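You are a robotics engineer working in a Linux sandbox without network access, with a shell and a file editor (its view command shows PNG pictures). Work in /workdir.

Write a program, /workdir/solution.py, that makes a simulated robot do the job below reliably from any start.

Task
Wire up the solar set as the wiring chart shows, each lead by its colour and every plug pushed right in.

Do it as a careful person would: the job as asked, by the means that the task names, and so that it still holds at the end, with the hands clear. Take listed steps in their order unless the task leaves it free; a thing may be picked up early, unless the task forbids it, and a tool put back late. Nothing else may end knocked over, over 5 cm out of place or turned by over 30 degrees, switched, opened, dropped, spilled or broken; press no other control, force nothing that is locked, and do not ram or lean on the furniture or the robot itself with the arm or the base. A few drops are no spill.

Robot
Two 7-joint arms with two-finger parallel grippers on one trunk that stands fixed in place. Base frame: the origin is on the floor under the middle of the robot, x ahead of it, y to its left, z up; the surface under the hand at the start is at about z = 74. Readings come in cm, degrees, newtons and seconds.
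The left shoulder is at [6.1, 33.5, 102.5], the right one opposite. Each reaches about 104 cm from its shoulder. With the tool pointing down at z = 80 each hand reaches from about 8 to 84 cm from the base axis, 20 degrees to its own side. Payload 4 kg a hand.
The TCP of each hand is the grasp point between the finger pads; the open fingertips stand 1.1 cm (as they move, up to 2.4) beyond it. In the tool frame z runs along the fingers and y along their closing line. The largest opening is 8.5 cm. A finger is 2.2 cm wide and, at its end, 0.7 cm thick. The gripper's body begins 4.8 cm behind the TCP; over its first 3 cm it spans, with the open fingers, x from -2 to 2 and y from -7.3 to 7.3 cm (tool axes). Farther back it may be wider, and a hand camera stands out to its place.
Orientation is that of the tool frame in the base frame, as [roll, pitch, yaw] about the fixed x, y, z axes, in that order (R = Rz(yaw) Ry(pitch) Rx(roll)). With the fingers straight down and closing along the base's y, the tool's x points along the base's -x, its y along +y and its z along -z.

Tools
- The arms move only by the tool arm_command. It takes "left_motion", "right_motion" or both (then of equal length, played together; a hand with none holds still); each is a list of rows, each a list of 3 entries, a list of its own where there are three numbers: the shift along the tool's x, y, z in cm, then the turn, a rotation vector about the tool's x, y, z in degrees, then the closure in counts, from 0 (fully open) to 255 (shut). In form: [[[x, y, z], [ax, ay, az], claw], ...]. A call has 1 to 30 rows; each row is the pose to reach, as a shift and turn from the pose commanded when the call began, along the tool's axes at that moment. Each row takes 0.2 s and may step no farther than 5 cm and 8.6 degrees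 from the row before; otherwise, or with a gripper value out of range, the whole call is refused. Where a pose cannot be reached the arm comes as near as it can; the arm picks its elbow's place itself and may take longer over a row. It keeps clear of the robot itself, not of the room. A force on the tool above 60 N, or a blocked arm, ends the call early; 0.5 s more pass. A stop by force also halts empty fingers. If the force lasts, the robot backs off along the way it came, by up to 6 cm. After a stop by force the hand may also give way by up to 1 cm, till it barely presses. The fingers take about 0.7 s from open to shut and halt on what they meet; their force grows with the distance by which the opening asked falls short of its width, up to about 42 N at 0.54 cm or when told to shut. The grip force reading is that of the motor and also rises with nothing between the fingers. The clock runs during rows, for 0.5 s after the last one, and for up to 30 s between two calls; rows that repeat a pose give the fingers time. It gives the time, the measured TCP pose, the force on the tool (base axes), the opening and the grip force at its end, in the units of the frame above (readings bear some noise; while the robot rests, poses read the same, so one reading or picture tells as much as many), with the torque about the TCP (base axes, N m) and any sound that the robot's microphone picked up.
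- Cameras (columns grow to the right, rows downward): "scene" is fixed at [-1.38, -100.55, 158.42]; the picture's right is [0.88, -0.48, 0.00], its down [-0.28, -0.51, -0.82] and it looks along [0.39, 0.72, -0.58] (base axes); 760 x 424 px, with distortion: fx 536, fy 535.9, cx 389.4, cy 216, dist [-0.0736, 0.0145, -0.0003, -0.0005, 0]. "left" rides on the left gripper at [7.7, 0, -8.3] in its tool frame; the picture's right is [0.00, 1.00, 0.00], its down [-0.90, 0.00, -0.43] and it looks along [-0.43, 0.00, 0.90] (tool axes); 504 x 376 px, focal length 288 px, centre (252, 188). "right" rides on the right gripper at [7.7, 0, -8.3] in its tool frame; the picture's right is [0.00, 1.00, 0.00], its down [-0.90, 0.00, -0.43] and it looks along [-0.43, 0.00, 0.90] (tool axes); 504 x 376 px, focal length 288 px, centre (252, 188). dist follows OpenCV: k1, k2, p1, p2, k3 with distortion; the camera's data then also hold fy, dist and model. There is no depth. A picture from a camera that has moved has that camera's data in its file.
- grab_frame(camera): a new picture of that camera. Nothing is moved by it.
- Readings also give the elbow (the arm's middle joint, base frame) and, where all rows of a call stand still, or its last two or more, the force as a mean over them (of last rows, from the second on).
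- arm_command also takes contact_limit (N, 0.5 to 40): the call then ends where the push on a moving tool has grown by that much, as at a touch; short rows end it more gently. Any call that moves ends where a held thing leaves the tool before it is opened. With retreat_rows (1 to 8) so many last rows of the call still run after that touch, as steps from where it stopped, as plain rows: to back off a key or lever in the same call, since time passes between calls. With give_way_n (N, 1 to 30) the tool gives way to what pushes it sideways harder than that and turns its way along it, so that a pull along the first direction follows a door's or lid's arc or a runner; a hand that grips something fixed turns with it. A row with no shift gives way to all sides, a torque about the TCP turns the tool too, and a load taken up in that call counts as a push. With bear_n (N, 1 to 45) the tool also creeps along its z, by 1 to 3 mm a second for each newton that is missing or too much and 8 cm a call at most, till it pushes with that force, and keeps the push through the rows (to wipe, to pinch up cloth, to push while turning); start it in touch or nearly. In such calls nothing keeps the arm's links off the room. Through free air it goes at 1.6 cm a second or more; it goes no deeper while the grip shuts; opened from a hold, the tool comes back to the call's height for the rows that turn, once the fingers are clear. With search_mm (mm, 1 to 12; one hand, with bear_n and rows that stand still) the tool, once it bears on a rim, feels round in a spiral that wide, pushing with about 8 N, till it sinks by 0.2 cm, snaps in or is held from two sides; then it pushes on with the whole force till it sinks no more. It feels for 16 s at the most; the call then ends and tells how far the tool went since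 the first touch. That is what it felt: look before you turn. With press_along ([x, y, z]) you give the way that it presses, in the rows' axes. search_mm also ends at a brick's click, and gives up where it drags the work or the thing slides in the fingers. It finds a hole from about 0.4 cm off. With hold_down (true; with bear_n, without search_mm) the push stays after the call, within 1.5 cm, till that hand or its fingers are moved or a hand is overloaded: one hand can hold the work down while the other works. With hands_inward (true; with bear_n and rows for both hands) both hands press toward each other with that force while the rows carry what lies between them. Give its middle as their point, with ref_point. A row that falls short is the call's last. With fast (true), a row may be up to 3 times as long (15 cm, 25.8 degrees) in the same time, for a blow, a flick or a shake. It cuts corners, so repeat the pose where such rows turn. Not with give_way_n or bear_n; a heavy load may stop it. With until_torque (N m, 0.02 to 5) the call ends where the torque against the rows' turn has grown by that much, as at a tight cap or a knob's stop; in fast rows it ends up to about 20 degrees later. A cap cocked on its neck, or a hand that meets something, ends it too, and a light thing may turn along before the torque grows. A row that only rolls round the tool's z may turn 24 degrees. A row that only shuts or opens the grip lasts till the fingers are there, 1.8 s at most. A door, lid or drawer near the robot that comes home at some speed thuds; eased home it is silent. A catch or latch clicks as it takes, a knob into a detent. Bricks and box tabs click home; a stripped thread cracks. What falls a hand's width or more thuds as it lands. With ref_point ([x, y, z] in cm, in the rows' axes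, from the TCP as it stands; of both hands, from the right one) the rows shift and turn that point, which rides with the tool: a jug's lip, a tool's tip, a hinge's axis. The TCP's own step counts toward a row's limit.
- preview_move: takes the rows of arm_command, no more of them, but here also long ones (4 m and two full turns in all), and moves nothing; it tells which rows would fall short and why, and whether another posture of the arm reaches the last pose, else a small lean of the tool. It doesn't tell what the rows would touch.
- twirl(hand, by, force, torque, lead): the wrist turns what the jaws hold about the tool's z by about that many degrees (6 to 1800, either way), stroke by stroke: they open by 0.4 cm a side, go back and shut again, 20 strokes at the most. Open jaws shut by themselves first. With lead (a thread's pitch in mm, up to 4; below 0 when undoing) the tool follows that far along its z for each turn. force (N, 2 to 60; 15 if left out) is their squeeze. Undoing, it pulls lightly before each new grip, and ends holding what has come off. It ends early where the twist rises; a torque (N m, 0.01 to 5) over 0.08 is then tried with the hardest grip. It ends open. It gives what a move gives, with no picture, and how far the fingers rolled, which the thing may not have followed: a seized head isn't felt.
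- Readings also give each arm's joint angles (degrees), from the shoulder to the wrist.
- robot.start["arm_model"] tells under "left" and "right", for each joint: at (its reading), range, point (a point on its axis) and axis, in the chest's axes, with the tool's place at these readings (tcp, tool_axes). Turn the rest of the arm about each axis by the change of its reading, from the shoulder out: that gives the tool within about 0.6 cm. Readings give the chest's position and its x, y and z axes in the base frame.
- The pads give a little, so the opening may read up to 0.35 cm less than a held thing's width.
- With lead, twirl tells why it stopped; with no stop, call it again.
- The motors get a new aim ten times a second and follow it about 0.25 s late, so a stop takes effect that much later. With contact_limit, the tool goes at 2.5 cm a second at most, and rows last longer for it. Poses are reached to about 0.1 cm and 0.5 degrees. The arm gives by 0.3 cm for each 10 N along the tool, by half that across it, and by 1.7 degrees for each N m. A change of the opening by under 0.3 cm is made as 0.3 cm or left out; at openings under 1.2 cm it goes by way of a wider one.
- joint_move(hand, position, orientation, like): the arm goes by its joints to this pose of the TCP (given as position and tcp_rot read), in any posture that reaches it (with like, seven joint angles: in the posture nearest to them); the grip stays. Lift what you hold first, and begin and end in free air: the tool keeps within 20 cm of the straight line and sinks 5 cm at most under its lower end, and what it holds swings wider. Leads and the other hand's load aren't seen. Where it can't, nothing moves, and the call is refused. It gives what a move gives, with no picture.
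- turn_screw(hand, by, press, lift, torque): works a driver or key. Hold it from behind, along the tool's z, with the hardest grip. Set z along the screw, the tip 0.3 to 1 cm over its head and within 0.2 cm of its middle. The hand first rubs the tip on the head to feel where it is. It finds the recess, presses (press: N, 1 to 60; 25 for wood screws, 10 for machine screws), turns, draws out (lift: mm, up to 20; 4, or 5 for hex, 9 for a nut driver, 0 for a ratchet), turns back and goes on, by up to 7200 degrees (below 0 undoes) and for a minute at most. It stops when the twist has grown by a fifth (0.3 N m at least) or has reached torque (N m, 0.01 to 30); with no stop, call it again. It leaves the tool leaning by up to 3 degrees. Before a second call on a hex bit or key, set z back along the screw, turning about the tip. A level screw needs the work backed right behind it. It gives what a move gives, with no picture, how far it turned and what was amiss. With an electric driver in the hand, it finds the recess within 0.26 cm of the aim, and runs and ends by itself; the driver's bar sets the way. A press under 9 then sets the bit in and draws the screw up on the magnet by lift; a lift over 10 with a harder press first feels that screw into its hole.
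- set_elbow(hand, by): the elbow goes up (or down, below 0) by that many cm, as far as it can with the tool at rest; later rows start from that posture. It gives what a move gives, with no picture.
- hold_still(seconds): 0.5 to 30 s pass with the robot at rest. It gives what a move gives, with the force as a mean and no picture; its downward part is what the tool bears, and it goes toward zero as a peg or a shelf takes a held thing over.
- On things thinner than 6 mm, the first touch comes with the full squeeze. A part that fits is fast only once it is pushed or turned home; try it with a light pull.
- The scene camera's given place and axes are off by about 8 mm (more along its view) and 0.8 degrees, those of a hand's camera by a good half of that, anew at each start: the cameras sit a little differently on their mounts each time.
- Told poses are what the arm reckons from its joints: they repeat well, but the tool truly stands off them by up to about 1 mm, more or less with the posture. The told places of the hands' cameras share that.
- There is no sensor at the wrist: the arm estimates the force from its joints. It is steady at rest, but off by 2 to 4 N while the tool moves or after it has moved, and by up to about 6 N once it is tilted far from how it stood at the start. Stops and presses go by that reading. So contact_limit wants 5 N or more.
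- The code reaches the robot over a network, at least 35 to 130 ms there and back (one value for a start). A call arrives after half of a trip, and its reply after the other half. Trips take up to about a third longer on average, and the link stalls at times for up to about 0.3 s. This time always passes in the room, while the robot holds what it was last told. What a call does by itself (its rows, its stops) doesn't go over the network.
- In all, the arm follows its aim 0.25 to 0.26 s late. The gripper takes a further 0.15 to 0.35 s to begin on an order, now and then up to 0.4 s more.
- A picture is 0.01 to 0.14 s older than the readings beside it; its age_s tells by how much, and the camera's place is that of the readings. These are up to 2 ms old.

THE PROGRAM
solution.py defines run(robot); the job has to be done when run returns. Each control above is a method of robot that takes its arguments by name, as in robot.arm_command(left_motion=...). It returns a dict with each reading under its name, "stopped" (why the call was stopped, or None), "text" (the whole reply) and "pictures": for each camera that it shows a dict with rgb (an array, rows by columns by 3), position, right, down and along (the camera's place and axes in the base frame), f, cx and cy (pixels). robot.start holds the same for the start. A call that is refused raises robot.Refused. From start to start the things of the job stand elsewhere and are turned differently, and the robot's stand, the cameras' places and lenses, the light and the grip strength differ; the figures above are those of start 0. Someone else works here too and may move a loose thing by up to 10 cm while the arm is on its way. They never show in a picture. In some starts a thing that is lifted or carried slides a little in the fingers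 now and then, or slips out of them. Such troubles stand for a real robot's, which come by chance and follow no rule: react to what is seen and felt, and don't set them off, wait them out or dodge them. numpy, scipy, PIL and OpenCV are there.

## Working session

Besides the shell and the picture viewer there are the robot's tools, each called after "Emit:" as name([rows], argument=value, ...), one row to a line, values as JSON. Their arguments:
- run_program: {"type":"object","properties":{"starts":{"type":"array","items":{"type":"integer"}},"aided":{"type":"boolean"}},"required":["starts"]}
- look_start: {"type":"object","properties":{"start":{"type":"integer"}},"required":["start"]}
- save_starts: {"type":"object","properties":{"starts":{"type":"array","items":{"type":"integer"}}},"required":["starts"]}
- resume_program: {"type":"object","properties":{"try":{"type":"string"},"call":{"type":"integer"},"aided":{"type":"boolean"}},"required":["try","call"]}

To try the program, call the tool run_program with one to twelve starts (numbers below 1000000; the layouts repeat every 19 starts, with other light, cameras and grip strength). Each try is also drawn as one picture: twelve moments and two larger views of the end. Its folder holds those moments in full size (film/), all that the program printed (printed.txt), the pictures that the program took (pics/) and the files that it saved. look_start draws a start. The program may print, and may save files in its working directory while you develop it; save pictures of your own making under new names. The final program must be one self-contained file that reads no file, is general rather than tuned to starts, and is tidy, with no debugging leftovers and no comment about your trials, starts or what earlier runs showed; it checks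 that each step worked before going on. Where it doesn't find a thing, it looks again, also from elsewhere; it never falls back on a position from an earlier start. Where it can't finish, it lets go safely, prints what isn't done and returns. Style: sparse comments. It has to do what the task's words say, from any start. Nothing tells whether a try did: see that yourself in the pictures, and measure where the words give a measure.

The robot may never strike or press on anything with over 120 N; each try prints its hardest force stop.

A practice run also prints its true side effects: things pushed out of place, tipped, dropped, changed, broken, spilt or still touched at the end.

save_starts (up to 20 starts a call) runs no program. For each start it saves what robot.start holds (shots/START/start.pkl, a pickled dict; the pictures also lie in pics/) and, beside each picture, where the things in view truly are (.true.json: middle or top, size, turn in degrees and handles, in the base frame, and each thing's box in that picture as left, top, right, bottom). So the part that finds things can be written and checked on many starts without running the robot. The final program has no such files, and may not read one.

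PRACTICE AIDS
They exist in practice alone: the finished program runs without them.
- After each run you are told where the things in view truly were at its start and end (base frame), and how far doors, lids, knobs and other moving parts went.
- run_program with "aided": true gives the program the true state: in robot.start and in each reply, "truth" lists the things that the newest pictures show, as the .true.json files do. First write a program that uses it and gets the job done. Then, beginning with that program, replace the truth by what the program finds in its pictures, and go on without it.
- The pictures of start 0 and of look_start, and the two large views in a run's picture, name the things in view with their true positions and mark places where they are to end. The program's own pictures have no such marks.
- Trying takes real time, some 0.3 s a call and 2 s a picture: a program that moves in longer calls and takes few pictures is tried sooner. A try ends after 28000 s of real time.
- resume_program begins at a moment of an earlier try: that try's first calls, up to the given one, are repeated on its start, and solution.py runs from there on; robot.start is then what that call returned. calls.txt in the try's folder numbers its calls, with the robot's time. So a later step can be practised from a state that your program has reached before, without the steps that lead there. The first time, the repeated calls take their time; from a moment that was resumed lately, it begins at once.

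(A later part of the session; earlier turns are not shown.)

View /workdir/view/end_a.png

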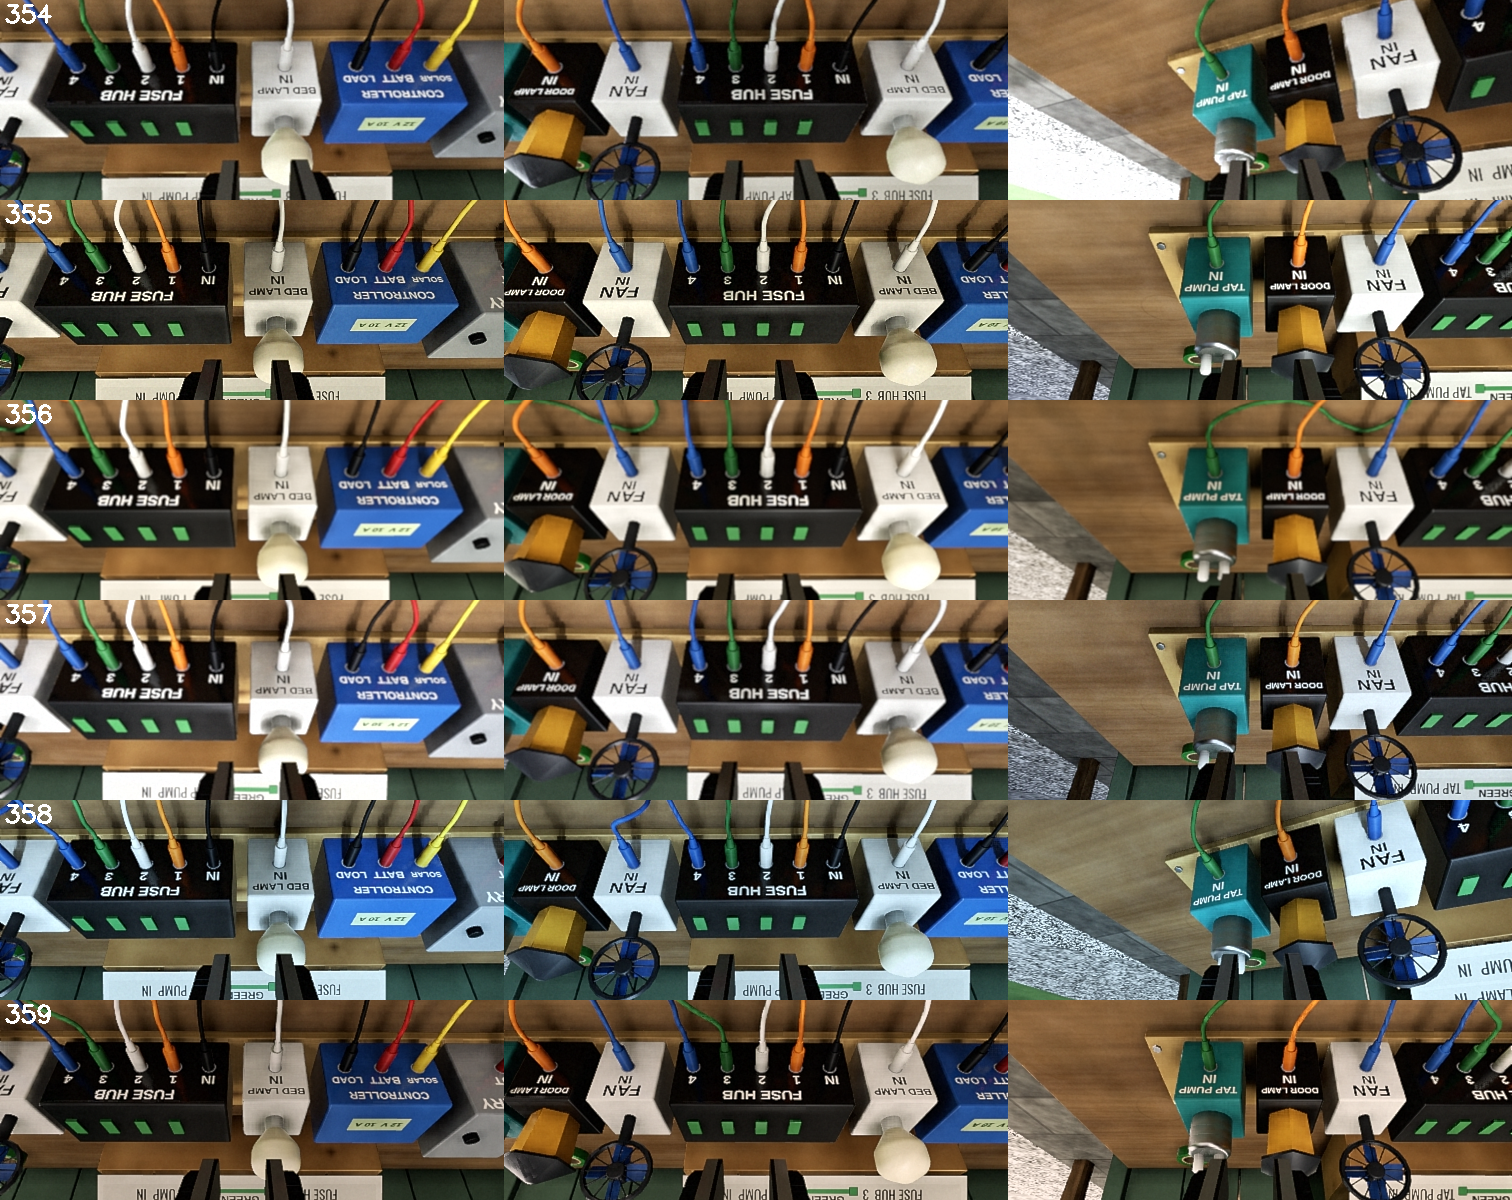

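View /workdir/view/end_b.png

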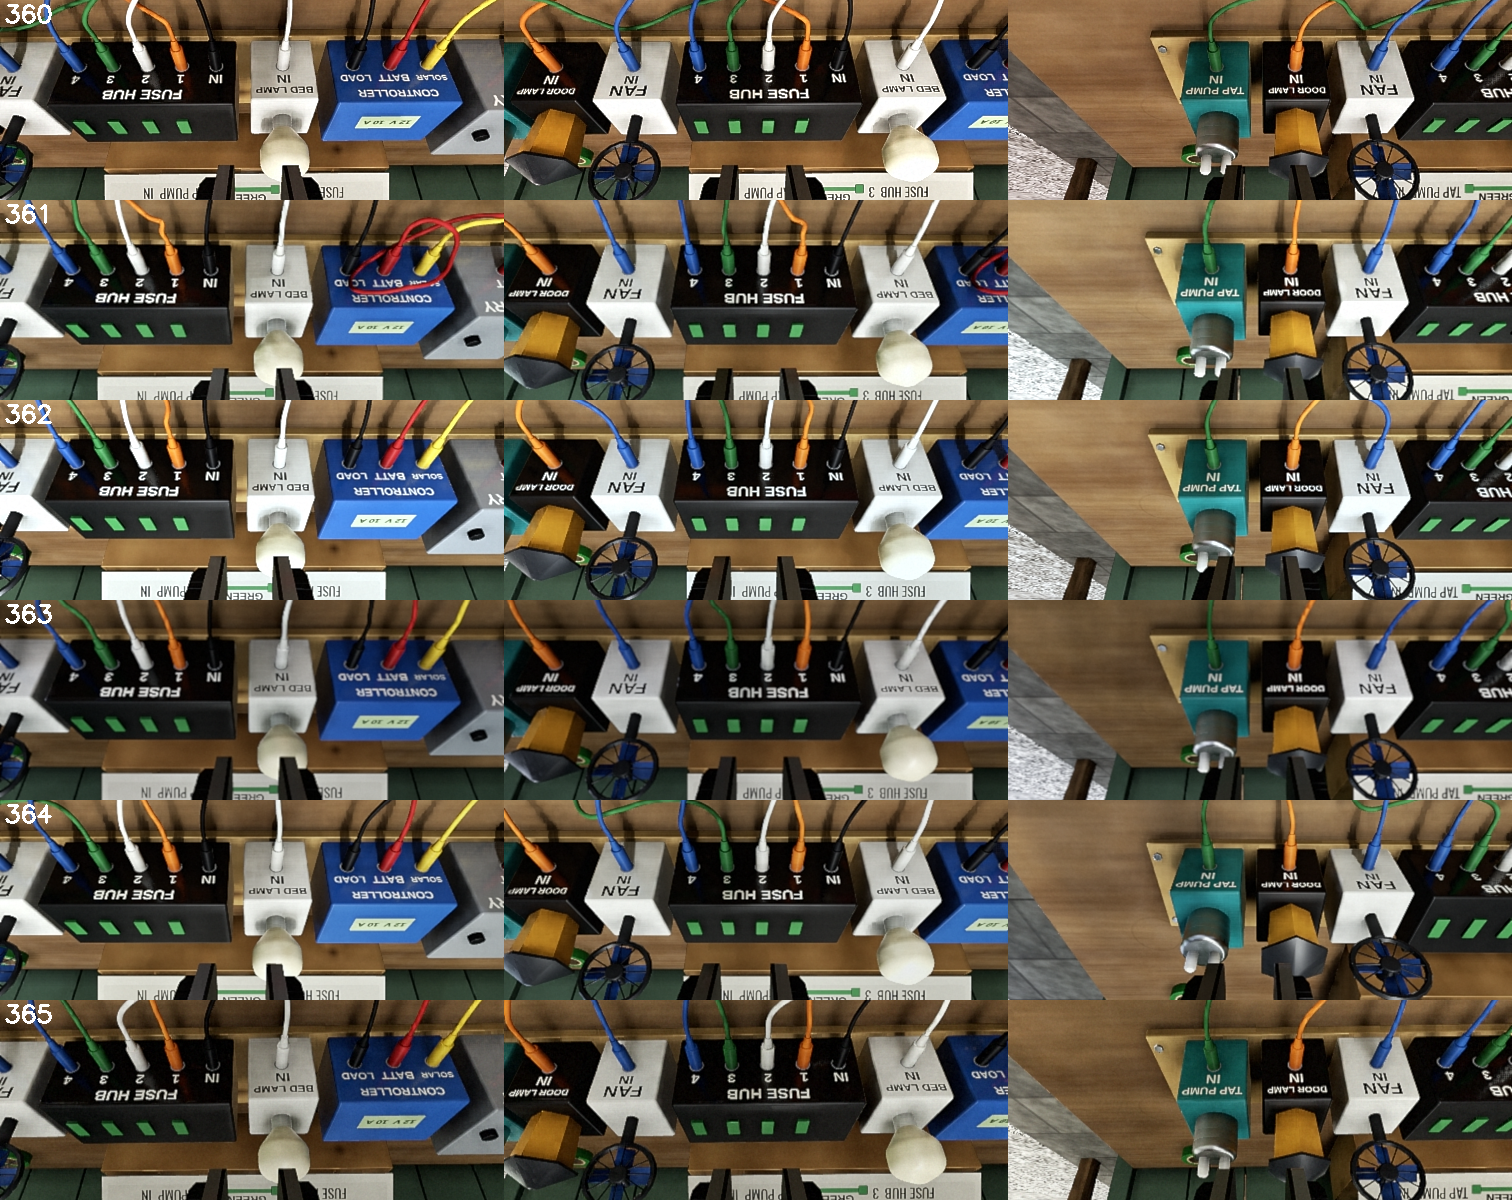

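```bash
cd /workdir && cat > t_zoom.py <<'E'
import glob,cv2,numpy as np
def last(k): return sorted(glob.glob(f'runs/040_start{k}/pics/*.png'),key=lambda f:int(f.split('/')[-1].split('_')[0]))[-7:]
rows=[]
for k in range(354,366):
    fs=last(k)
    a=cv2.imread(fs[4])[98:148,170:350]; b=cv2.imread(fs[6])[98:148,180:400]
    r=cv2.resize(np.hstack([a,b]),None,fx=3,fy=3,interpolation=cv2.INTER_CUBIC); cv2.putText(r,str(k),(4,22),0,0.8,(255,255,255),2); rows.append(r)
cv2.imwrite('view/zoom.png',np.vstack(rows))
fs=last(361)
cv2.imwrite('view/z361.png',np.hstack([cv2.imread(f)[:260] for f in fs[:3]]))
E
python3 t_zoom.py; cmp solution.py final_v9.py && cmp solution.py runs/040_start365/solution.py && echo same; cat runs/039_start*/printed.txt runs/040_start*/printed.txt | sed 's/Setback with the [a-z]* lead: //; s/row [0-9]*/row N/' | cut -c1-70 | sort | uniq -c | sort -rn; grep -l Setback runs/039_start*/printed.txt runs/040_start*/printed.txt | wc -l; sed -n 930,1311p solution.py
```

```text
same
     24 All leads are wired.
     21 the plug does not lie free.
     10 the plug did not go home.
      8 the plug is not where it was.
      6 the fingers did not get round the plug.
      5 the plug does not lie as it seemed.
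      4 the cord is not where it was.
      4 stopped in row N (right hand): the force on the tool changed by as muc
      2 the plug did not come out.
      2 the hand was held back.
      1 the black lead cannot be taken.
20
        for k in np.flatnonzero(tails > 3.5)[::3]:
            near = np.linalg.norm(points - points[k], axis=1) < 1.6
            middle = points[near].mean(axis=0)
            spread, axes = np.linalg.eigh((points[near] - middle).T @ (points[near] - middle) / near.sum())
            if spread[0] > 0.08 or spread[1] < 0.5:
                continue
            yaw = bearing(axes[:, 1] * -np.sign(tails[near] @ (points[near] - middle) @ axes[:, 1]))
            pose = frame([*middle, 0.3, yaw])
            cost = 4 * tails[k] + 6 * excess(tails[k], 15) + self.staleness(middle) + 5 * excess(abs(middle[0] + 16), 10)
            for flip in (0, 180):
                grasps = ((abs(askew) + pitch, np.r_[middle, 0.03 + 0.018 * pitch, yaw + flip + askew, pitch, 0])
                          for askew in (0, 20, -20, 40, -40) for pitch in (0, 10))
                for awkward, grasp in itertools.islice((g for g in grasps if is_clear(g[1], self.seated)), 1):
                    awkward += 100 * self.table.hindrance(self.colour, grasp)
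                    yield cost + awkward, grasp, pose, tails[k], min(lengths[k], LEAD_LENGTH - tails[k])

    def tugs(self, arm, grasp, pose, tail, length):
        """The (cost, legs, landing) ways to lift the loose end by the cord and lay it on a free place."""
        tail, options = min(tail, 15), []
        own = self.table.points(self.colour)
        for cost, xy, yaw in self.rests:
            hand_yaw = yaw + wrap(grasp[3] - place_of(pose)[3])
            top = np.r_[xy - 3 * heading(yaw), 26, hand_yaw, 0, 0]
            down = np.r_[xy - tail * heading(yaw), 0.9, hand_yaw, 0, 0]
            for anchor in self.anchors:
                slack = np.sqrt(excess((length - 4) ** 2, ((top[:2] - anchor[:2]) ** 2).sum()))
                top[2] = max(tail + 4, min(tail + 8, slack + 5))
                cost += 30 * excess(max(np.linalg.norm(p[:3] - anchor) for p in (top, down)), length - 2)
            if not self.anchors:
                cost += 6 * excess(10, np.linalg.norm(own - xy, axis=1).min())
            if on_table(down, 7):
                options.append((cost + np.linalg.norm(xy - grasp[:2]), down, top, xy))
        for cost, down, top, xy in arm.turns(options)[:6]:
            top = np.r_[top[:3], down[3:]]
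            out = raised(grasp, x=STAND_OFF)
            laid = [raised(top, min(top[2], tail + 3)), raised(down, 3), down]
            yield cost, [(FEELING, [raised(grasp, 4), out, np.r_[out[:2], top[2:]], top]), (BRISK, laid)], xy

    def by_cord(self, plugs):
        takes = list(self.cord_grasps(plugs))
        return self.ranked(Plan(taking + cost, arm, pose, grasp, legs, landing, None) for arm in self.cell.arms
                           for taking, grasp, pose, *lengths in arm.turns(takes)[:8]
                           for cost, legs, landing in self.tugs(arm, grasp, pose, *lengths))


# ---------------------------------------------------------------- the job

class Cell:
    def __init__(self, robot):
        self.robot, self.reply = robot, robot.start
        self.arms = [Arm(self, side) for side in ('left', 'right')]
        self.active = None
        self.table = Table()
        self.seated = set()
        self.tried = {colour: [] for colour in CHART}
        self.expected = {}

    def find_board(self):
        views = [View(arm, self.robot.start['pictures'][arm.side]) for arm in self.arms]
        spots = [dark_spots(view) for view in views]
        votes, place = match_row(np.concatenate(spots))
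        for (yaw, tilt), arm in itertools.product(((0, 25), (-40, 25), (40, 25), (0, 45)), self.arms):
            if votes < 7.5 and arm.move(np.r_[arm.place[:2], max(arm.place[2], 32), yaw, tilt, 0], rest=2):
                spots.append(dark_spots(arm.look()))
                votes, place = max((votes, place), match_row(spots[-1]), match_row(np.concatenate(spots[-2:])), key=first)
        if votes < 5.5:
            raise Trouble('the solar set was not found')
        for view in views:
            view.arm.site = view.arm.board = frame(place + [0, 0, TABLE_HEIGHT, 0])
            view.update()
            self.table.note(view)

    def use(self, arm):
        if arm is not self.active:
            for other in self.arms:
                if other is not arm:
                    other.park()
            self.active = arm
        if not arm.calibrated and not arm.calibrate():
            raise Trouble(f'the {arm.side} camera could not be set right')

    def go(self, options):
        """Takes the hand that gets there most easily to one of the (cost, place) options; gives its arm."""
        def effort(arm):
            return min(arm.turns(options), key=first, default=[999])[0] + 12 * (arm is not self.active)

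        for arm in sorted(self.arms, key=effort):
            if effort(arm) < 999:
                self.use(arm)
                arm.claw = GAP
                if arm.go(options):
                    return arm
        return None

    def look_from(self, options):
        arm = self.go(options)
        view = arm and arm.look()
        if view:
            self.table.note(view)
        return view

    def overview(self, y):
        """A picture of the table's whole depth round y."""
        return self.look_from([(0.7 * abs(side) + 0.3 * abs(yaw) + tilt,
                                np.r_[np.array([-14, y + side]) - back * heading(yaw), 28, yaw, tilt, 0])
                               for side in (0, -8, 8, -16, 16) for yaw in (0, -30, 30)
                               for tilt, back in ((0, 3.3), (15, 10.6))])

    def find(self, colour):
        """The loose plugs of a lead, looked for where they should be and then all over the table."""
        points = self.table.points(colour)
        y = self.expected.pop(colour, np.median(points[:, 1]) + 4 if len(points) else -38)
        self.table.map[colour][:] = 0
        anchors = [SOCKETS[socket][1] for socket in CHART[colour] if socket in self.seated]
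        farther = [at for at in (5, -17, -39, -61, -83) if abs(at - y) > 8 and all(abs(at - a) < 45 for a in anchors)]
        for at in [y] + sorted(farther, key=lambda at: abs(at - y)):
            view = self.overview(at)
            plugs = find_plugs(view, colour) if view else []
            if plugs and plugs[0][1] > 0.66:
                return [plug for plug in plugs[:3] if plug[1] > plugs[0][1] - 0.15]
        return []

    def choose(self, plans):
        """The first of the plans that its arm can follow; the hand is then over the grasp."""
        for plan in plans:
            self.use(plan.arm)
            plan.arm.claw = GAP
            seated = [shifted(raised(plan.path[-1], 4.5), x=6.5)] if plan.socket else []
            if plan.arm.reach(shifted(plan.grasp, z=6)) and plan.arm.can_follow([plan.grasp, *plan.path, *seated]):
                return plan
        return None

    def sight(self, arm, place):
        if not arm.reach(place):
            raise Trouble('the hand did not get to the lead')
        view = arm.look()
        self.table.note(view)
        return view

    def sight_aside(self, arm, grasp, height):
        """A second picture of what is to be grasped, to tell its height by."""
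        sides = [shifted(grasp, *(step * heading(grasp[3] + 90)), z=height) for step in (7, -7, 5, -5)]
        sides = [side for side in sides if is_clear(side, self.seated, 1.5)] + [shifted(grasp, z=height + 5)]
        return self.sight(arm, sides[np.argmin(arm.strain(sides) + 4 * np.arange(len(sides)))])

    def pick(self, planner, plan):
        """Takes a plug by its body; gives the hand's pose as seen from the plug."""
        def grasp_at(pose):
            grasps = clear_grasps(pose, self.seated)
            if not grasps or abs(wrap(grasps[0][3] - plan.grasp[3])) > 45:
                raise Trouble('the plug does not lie as it seemed')
            return place_of(frame(grasps[0]), plan.grasp[3])

        arm, colour = plan.arm, planner.colour
        above = self.sight(arm, shifted(plan.grasp, z=6))
        near = [(np.linalg.norm((pose - plan.target)[:2, 3]), pose)
                for pose, overlap in find_plugs(above, colour) if overlap > 0.62]
        distance, plug = min(near, key=first, default=(np.inf, None))
        if distance > 2.5:
            raise Trouble('the plug is not where it was')
        plug, overlap = locate_plug([above, self.sight_aside(arm, grasp_at(plug), 7)], colour, plug)
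        grasp = grasp_at(plug)
        if colour == 'black':
            # Its shadow can make it seem higher than it lies.
            grasp[2] = max(grasp[2] - 0.5, 0.06 + 0.019 * abs(grasp[4]) + 0.025 * abs(grasp[5]))
        self.table.note(above)
        if overlap < 0.62 or planner.bother(grasp) == np.inf:
            raise Trouble('the plug does not lie free')
        if not (arm.move(shifted(grasp, z=6), shifted(grasp, z=3)) and arm.settle(grasp, **FEELING)):
            arm.move(shifted(grasp, z=6))
            raise Trouble('something lies under the fingers')
        opening = arm.grip(SHUT)
        hold = place_of(np.linalg.inv(plug @ frame([0, 0, 0, 0, 0, grasp[5]])) @ frame(arm.actual))
        if not 1.1 < opening < 1.35 or hold[2] > -0.07:
            self.let_go(arm)
            raise Trouble('the fingers did not get round the plug')
        return frame(hold * [1, 0, 1, 0, 1, 0])

    def hold_seated(self, arm, grasp):
        """Shuts the fingers on a plug in its socket; gives their opening."""
        return arm.grip(SHUT) if arm.settle(grasp, **FEELING) else GAP

    def draw_out(self, arm, grasp):
        """Pulls at the held plug, ever harder; True if it comes out of its socket."""
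        for force in (10, 18, 26, 34, 42):
            going = arm.bear(shifted(grasp, x=-0.3), -force)
            if not going or arm.actual[0] < grasp[0] - 0.55:
                break
        return arm.move(shifted(grasp, x=-2.5), step=0.7) and arm.opening > 1.1

    def unplug(self, planner, plan):
        """Draws a lead's wired plug out of its socket; gives the hand's pose as seen from the plug."""
        arm = plan.arm
        if 1.1 < self.hold_seated(arm, plan.grasp) < 1.35 and self.draw_out(arm, plan.grasp):
            self.seated -= set(CHART[planner.colour])
            return frame(grasp_of(np.eye(4)))
        self.let_go(arm)
        raise Trouble('the plug did not come out')

    def release(self, arm):
        arm.move(arm.actual, ease=1)
        arm.grip(GAP)

    def let_go(self, arm):
        self.release(arm)
        arm.move(shifted(arm.place, x=-1, z=6))

    def put_down(self, arm, colour):
        """Lays what the hand holds on a free place of the table close by."""
        here = arm.place
        if arm.opening > 0.1:
            depths = (-11, -9, -7) if abs(wrap(here[3])) < 45 else (-17, -15, -13, -11)
            places = [np.r_[x, here[1] + side, 0.45, here[3], 12, 0] for x in depths for side in range(-10, 11, 2)]
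            costs = (60 * self.table.read(self.table.crowding(colour), places) + arm.strain(places)
                     + np.linalg.norm((places - here)[:, :2], axis=1))
            place = places[np.argmin(costs)]
            arm.move(raised(here, max(here[2], CARRY_HEIGHT)), raised(place), place, **FEELING)
        self.expected[colour] = arm.place[1]
        self.let_go(arm)

    def push(self, arm, socket, home):
        """Pushes along the socket, ever harder and at last rocking; the plug ends 'home', 'stuck' or 'outside'."""
        mouth, reached = frame(SOCKETS[socket]), [-0.75]
        rocking = [(31, tilt) for tilt in (0, 3, 6, 0, -3, -6)]
        for force, tilt in [(7, 0), (13, 0), (19, 0), (25, 0), *rocking, (43, 0)]:
            tilted = place_of(mouth @ frame([0, 0, 0, 0, tilt]) @ np.linalg.inv(mouth) @ frame(home), home[3])
            if tilt < 0 and not is_clear(tilted, self.seated, 0):
                continue
            going = arm.bear(shifted(tilted, x=reached[-1] + (0.15 if force < 15 else 0.35)), force)
            reached.append(arm.actual[0] - tilted[0])
            if 'snap' in self.reply['text']:
                if arm.opening > 1.1:
                    arm.bear(shifted(tilted, x=reached[-1] + 0.15), 20)
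                return 'home'
            if force == 13 and reached[2] < min(reached[1] + 0.06, -0.2):
                return 'outside'
            if not going or reached[-1] > 0.55 or (force > 15 and reached[-1] > max(0.15, reached[2] + 0.5)):
                break
        return 'stuck' if reached[-1] > -0.6 and (arm.force()[0] < -10 or arm.opening < 1.1) else 'outside'

    def shove(self, arm, socket, home):
        """Takes a plug that is half in by its neck and pushes it from behind; True if it ends fast in the socket."""
        neck = place_of(seat(socket, home[5]) @ frame([-2.45, 0, -1.1, 0, 6]), home[3])
        self.release(arm)
        if 0.2 < self.hold_seated(arm, shifted(neck, x=-0.9)) < 1.1:
            rocking = itertools.product((28, 37), (0, 0.3, -0.3))
            for force, rise in [(10, 0), (20, 0), *rocking, (46, 0)]:
                going = arm.bear(shifted(neck, x=arm.actual[0] - neck[0] + 0.3, z=rise), force)
                if 'snap' in self.reply['text']:
                    return True
                if not going or arm.actual[0] > neck[0] + 0.8:
                    break
        self.release(arm)
        body = shifted(home, x=-0.3, z=-0.35)
        return 1.1 < self.hold_seated(arm, body) < 1.35 and not self.draw_out(arm, body)

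    def insert(self, arm, socket, hold, above):
        home = place_of(seat(socket, above[5]) @ hold, above[3])
        if not arm.settle(shifted(home, x=-4, z=4), shifted(home, x=-2.7, z=0.3), shifted(home, x=-1.7)):
            return False
        state = self.push(arm, socket, home)
        for rise in (-0.4, 0.4):
            if state == 'outside' and arm.opening > 1.1 and arm.actual[0] < home[0] + 0.55:
                arm.move(arm.actual, shifted(home, x=-1.9), step=1)
                if arm.settle(shifted(home, x=-1.7, z=rise)):
                    state = self.push(arm, socket, shifted(home, z=rise))
        if state == 'home' or (state == 'stuck' and self.shove(arm, socket, home)):
            self.let_go(arm)
            self.seated.add(socket)
            return True
        arm.move(arm.actual, shifted(arm.actual, x=-3), step=1)
        return False

    def follow(self, plan):
        """Goes a plan's legs; a lead that is caught on the first one is laid back."""
        arm, start = plan.arm, plan.arm.place
        for k, (pace, places) in enumerate(plan.legs):
            if pace is SWINGLESS and len(places) == 1:
                arm.make_room(places[0])
            if not arm.move(*places, rest=2, **pace):
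                reason = self.reply['stopped'] or 'the hand was held back'
                if k == 0:
                    arm.move(raised(start, min(arm.place[2], CARRY_HEIGHT)), shifted(start, z=0.4), **FEELING)
                    self.let_go(arm)
                raise Trouble(reason)

    def carry(self, take, planner, plan):
        """Takes a plug to its socket, or to a place from where it can be taken there."""
        arm, hold = plan.arm, take(planner, plan)
        self.follow(plan)
        if arm.opening < 1.1:
            raise Trouble('the plug slipped in the fingers')
        self.expected[planner.colour] = plan.landing[1]
        if not plan.socket:
            self.let_go(arm)
        elif not self.insert(arm, plan.socket, hold, plan.path[-1]):
            raise Trouble('the plug did not go home')

    def tug(self, planner, plan):
        """Takes a lead by its cord and lays its loose end where it can be taken."""
        arm = plan.arm
        views = [self.sight(arm, shifted(plan.grasp, z=9)), self.sight_aside(arm, plan.grasp, 9)]
        middle = locate_cord(views, planner.colour, plan.target)
        if middle is None:
            raise Trouble('the cord is not where it was')
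        grasp = np.r_[middle[:2], max(middle[2] - 0.7, plan.grasp[2]), plan.grasp[3:]]
        if not (is_clear(grasp, self.seated, 0.2) and arm.move(raised(grasp, 9), shifted(grasp, z=2.5))):
            raise Trouble('the cord does not lie free')
        arm.settle(grasp, **FEELING)
        if 0.1 < arm.grip(SHUT) < 1.4:
            self.follow(plan)
        self.expected[planner.colour] = arm.place[1]
        self.let_go(arm)

    def advance(self, colour, attempt):
        """Makes the best move that there is for a lead."""
        plugs = self.find(colour)
        planner = Planner(self, colour, attempt, set(self.seated))
        for plans, action in ((planner.by_plug, functools.partial(self.carry, self.pick)),
                              (planner.by_seated, functools.partial(self.carry, self.unplug)),
                              (planner.by_cord, self.tug)):
            plan = self.choose(plans(plugs))
            if plan:
                self.tried[colour].append(plan.target[:2, 3])
                return action(planner, plan)
        raise Trouble(f'the {colour} lead cannot be taken')

    def press_home(self):
        """Presses each wired plug in again, as cords may have drawn it back; gives the sockets where one was felt."""
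        felt = set()
        for socket in [socket for socket in SOCKETS if socket in self.seated]:
            arm = self.go([(cost, shifted(grasp, z=4)) for cost, grasp in seat_grasps(socket, self.seated)])
            if not arm:
                continue
            grasp = shifted(arm.place, z=-4)
            if 1.1 < self.hold_seated(arm, grasp) < 1.35:
                felt.add(socket)
                for force in (12, 20, 20):
                    arm.bear(shifted(grasp, x=arm.actual[0] - grasp[0] + 0.15), force)
            self.let_go(arm)
        return felt

    def inspect(self, felt):
        """Looks at the sockets from the front; one is empty if its hole shows (twice, where a plug was felt)."""
        holes = collections.Counter()
        for y in (-2, -14, -26, -38, -50, -62, -74):
            target = np.array([0, y, 5])
            view = self.look_from([(0.5 * abs(yaw) + abs(tilt - 35), self.arms[0].aimed(target, 30, yaw, tilt))
                                   for yaw in (0, -20, 20, -40, 40) for tilt in (20, 35, 50)])
            holes.update(socket for socket in self.seated if view and find_ring(view, SOCKETS[socket], 0.3) is not None)
        self.seated -= {socket for socket, count in holes.items() if count > (socket in felt)}

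    def missing(self):
        return [colour for colour in CHART if not set(CHART[colour]) <= self.seated]

    def wire(self):
        self.find_board()
        for _ in range(ROUNDS):
            for colour, attempt in itertools.product(CHART, range(ATTEMPTS)):
                try:
                    if colour in self.missing():
                        self.advance(colour, attempt)
                except (Trouble, ValueError, self.robot.Refused) as trouble:
                    print(f'Setback with the {colour} lead: {trouble}.')
                    if self.active and self.active.claw == SHUT:
                        self.put_down(self.active, colour)
            self.inspect(self.press_home())
            if not self.missing():
                return


def run(robot):
    cell = Cell(robot)
    try:
        cell.wire()
    except (Trouble, ValueError, robot.Refused) as trouble:
        print(f'Stopped: {trouble}.')
    for arm in cell.arms:
        if arm.claw == SHUT:
            cell.let_go(arm)
        arm.park()
    print(f"Not wired: {', '.join(cell.missing())}." if cell.missing() else 'All leads are wired.')
```

View /workdir/view/zoom.png

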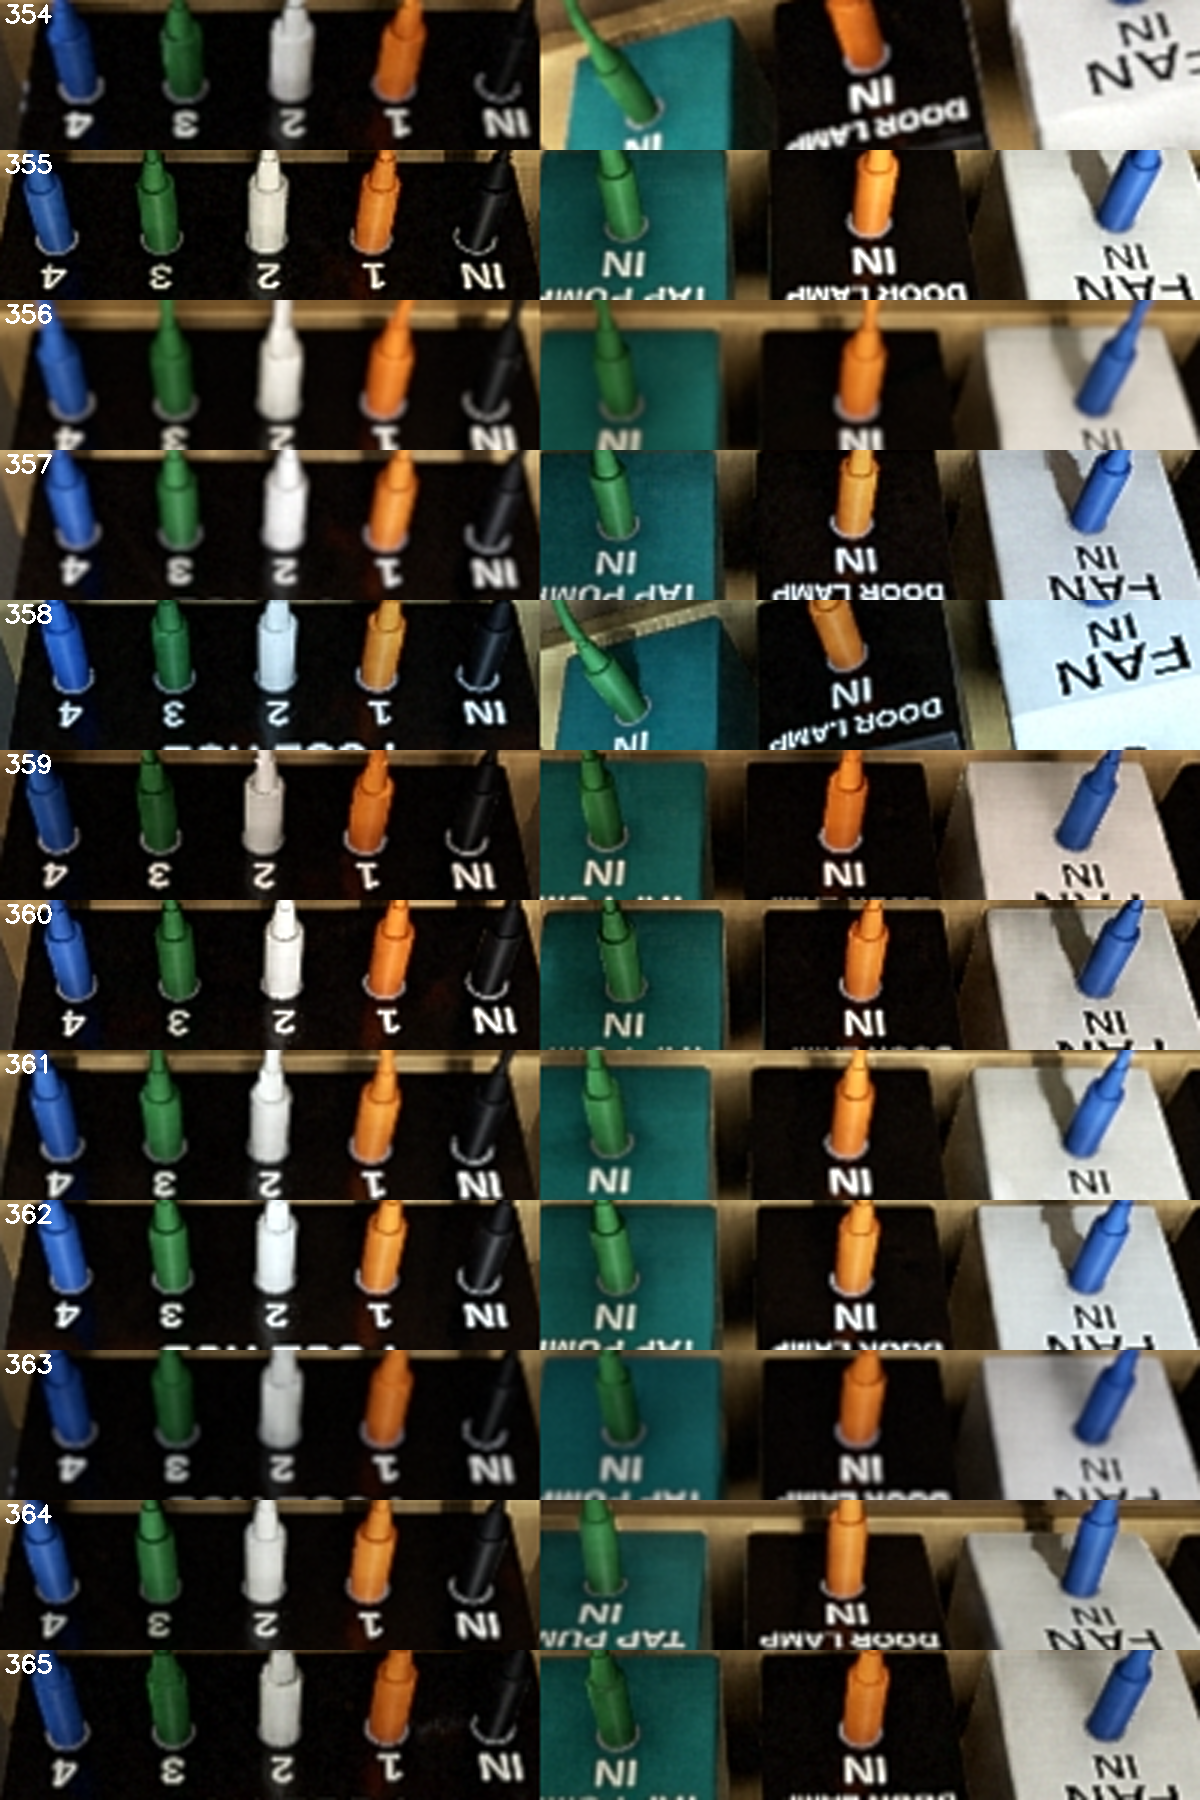

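View /workdir/view/z361.png

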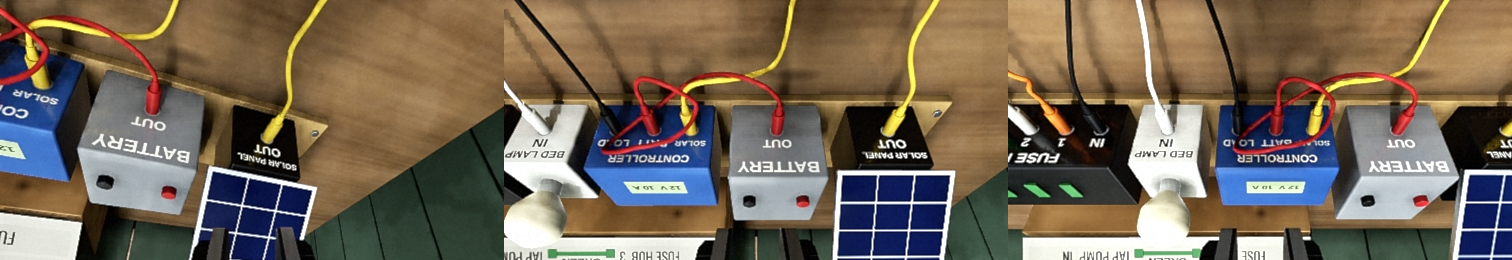

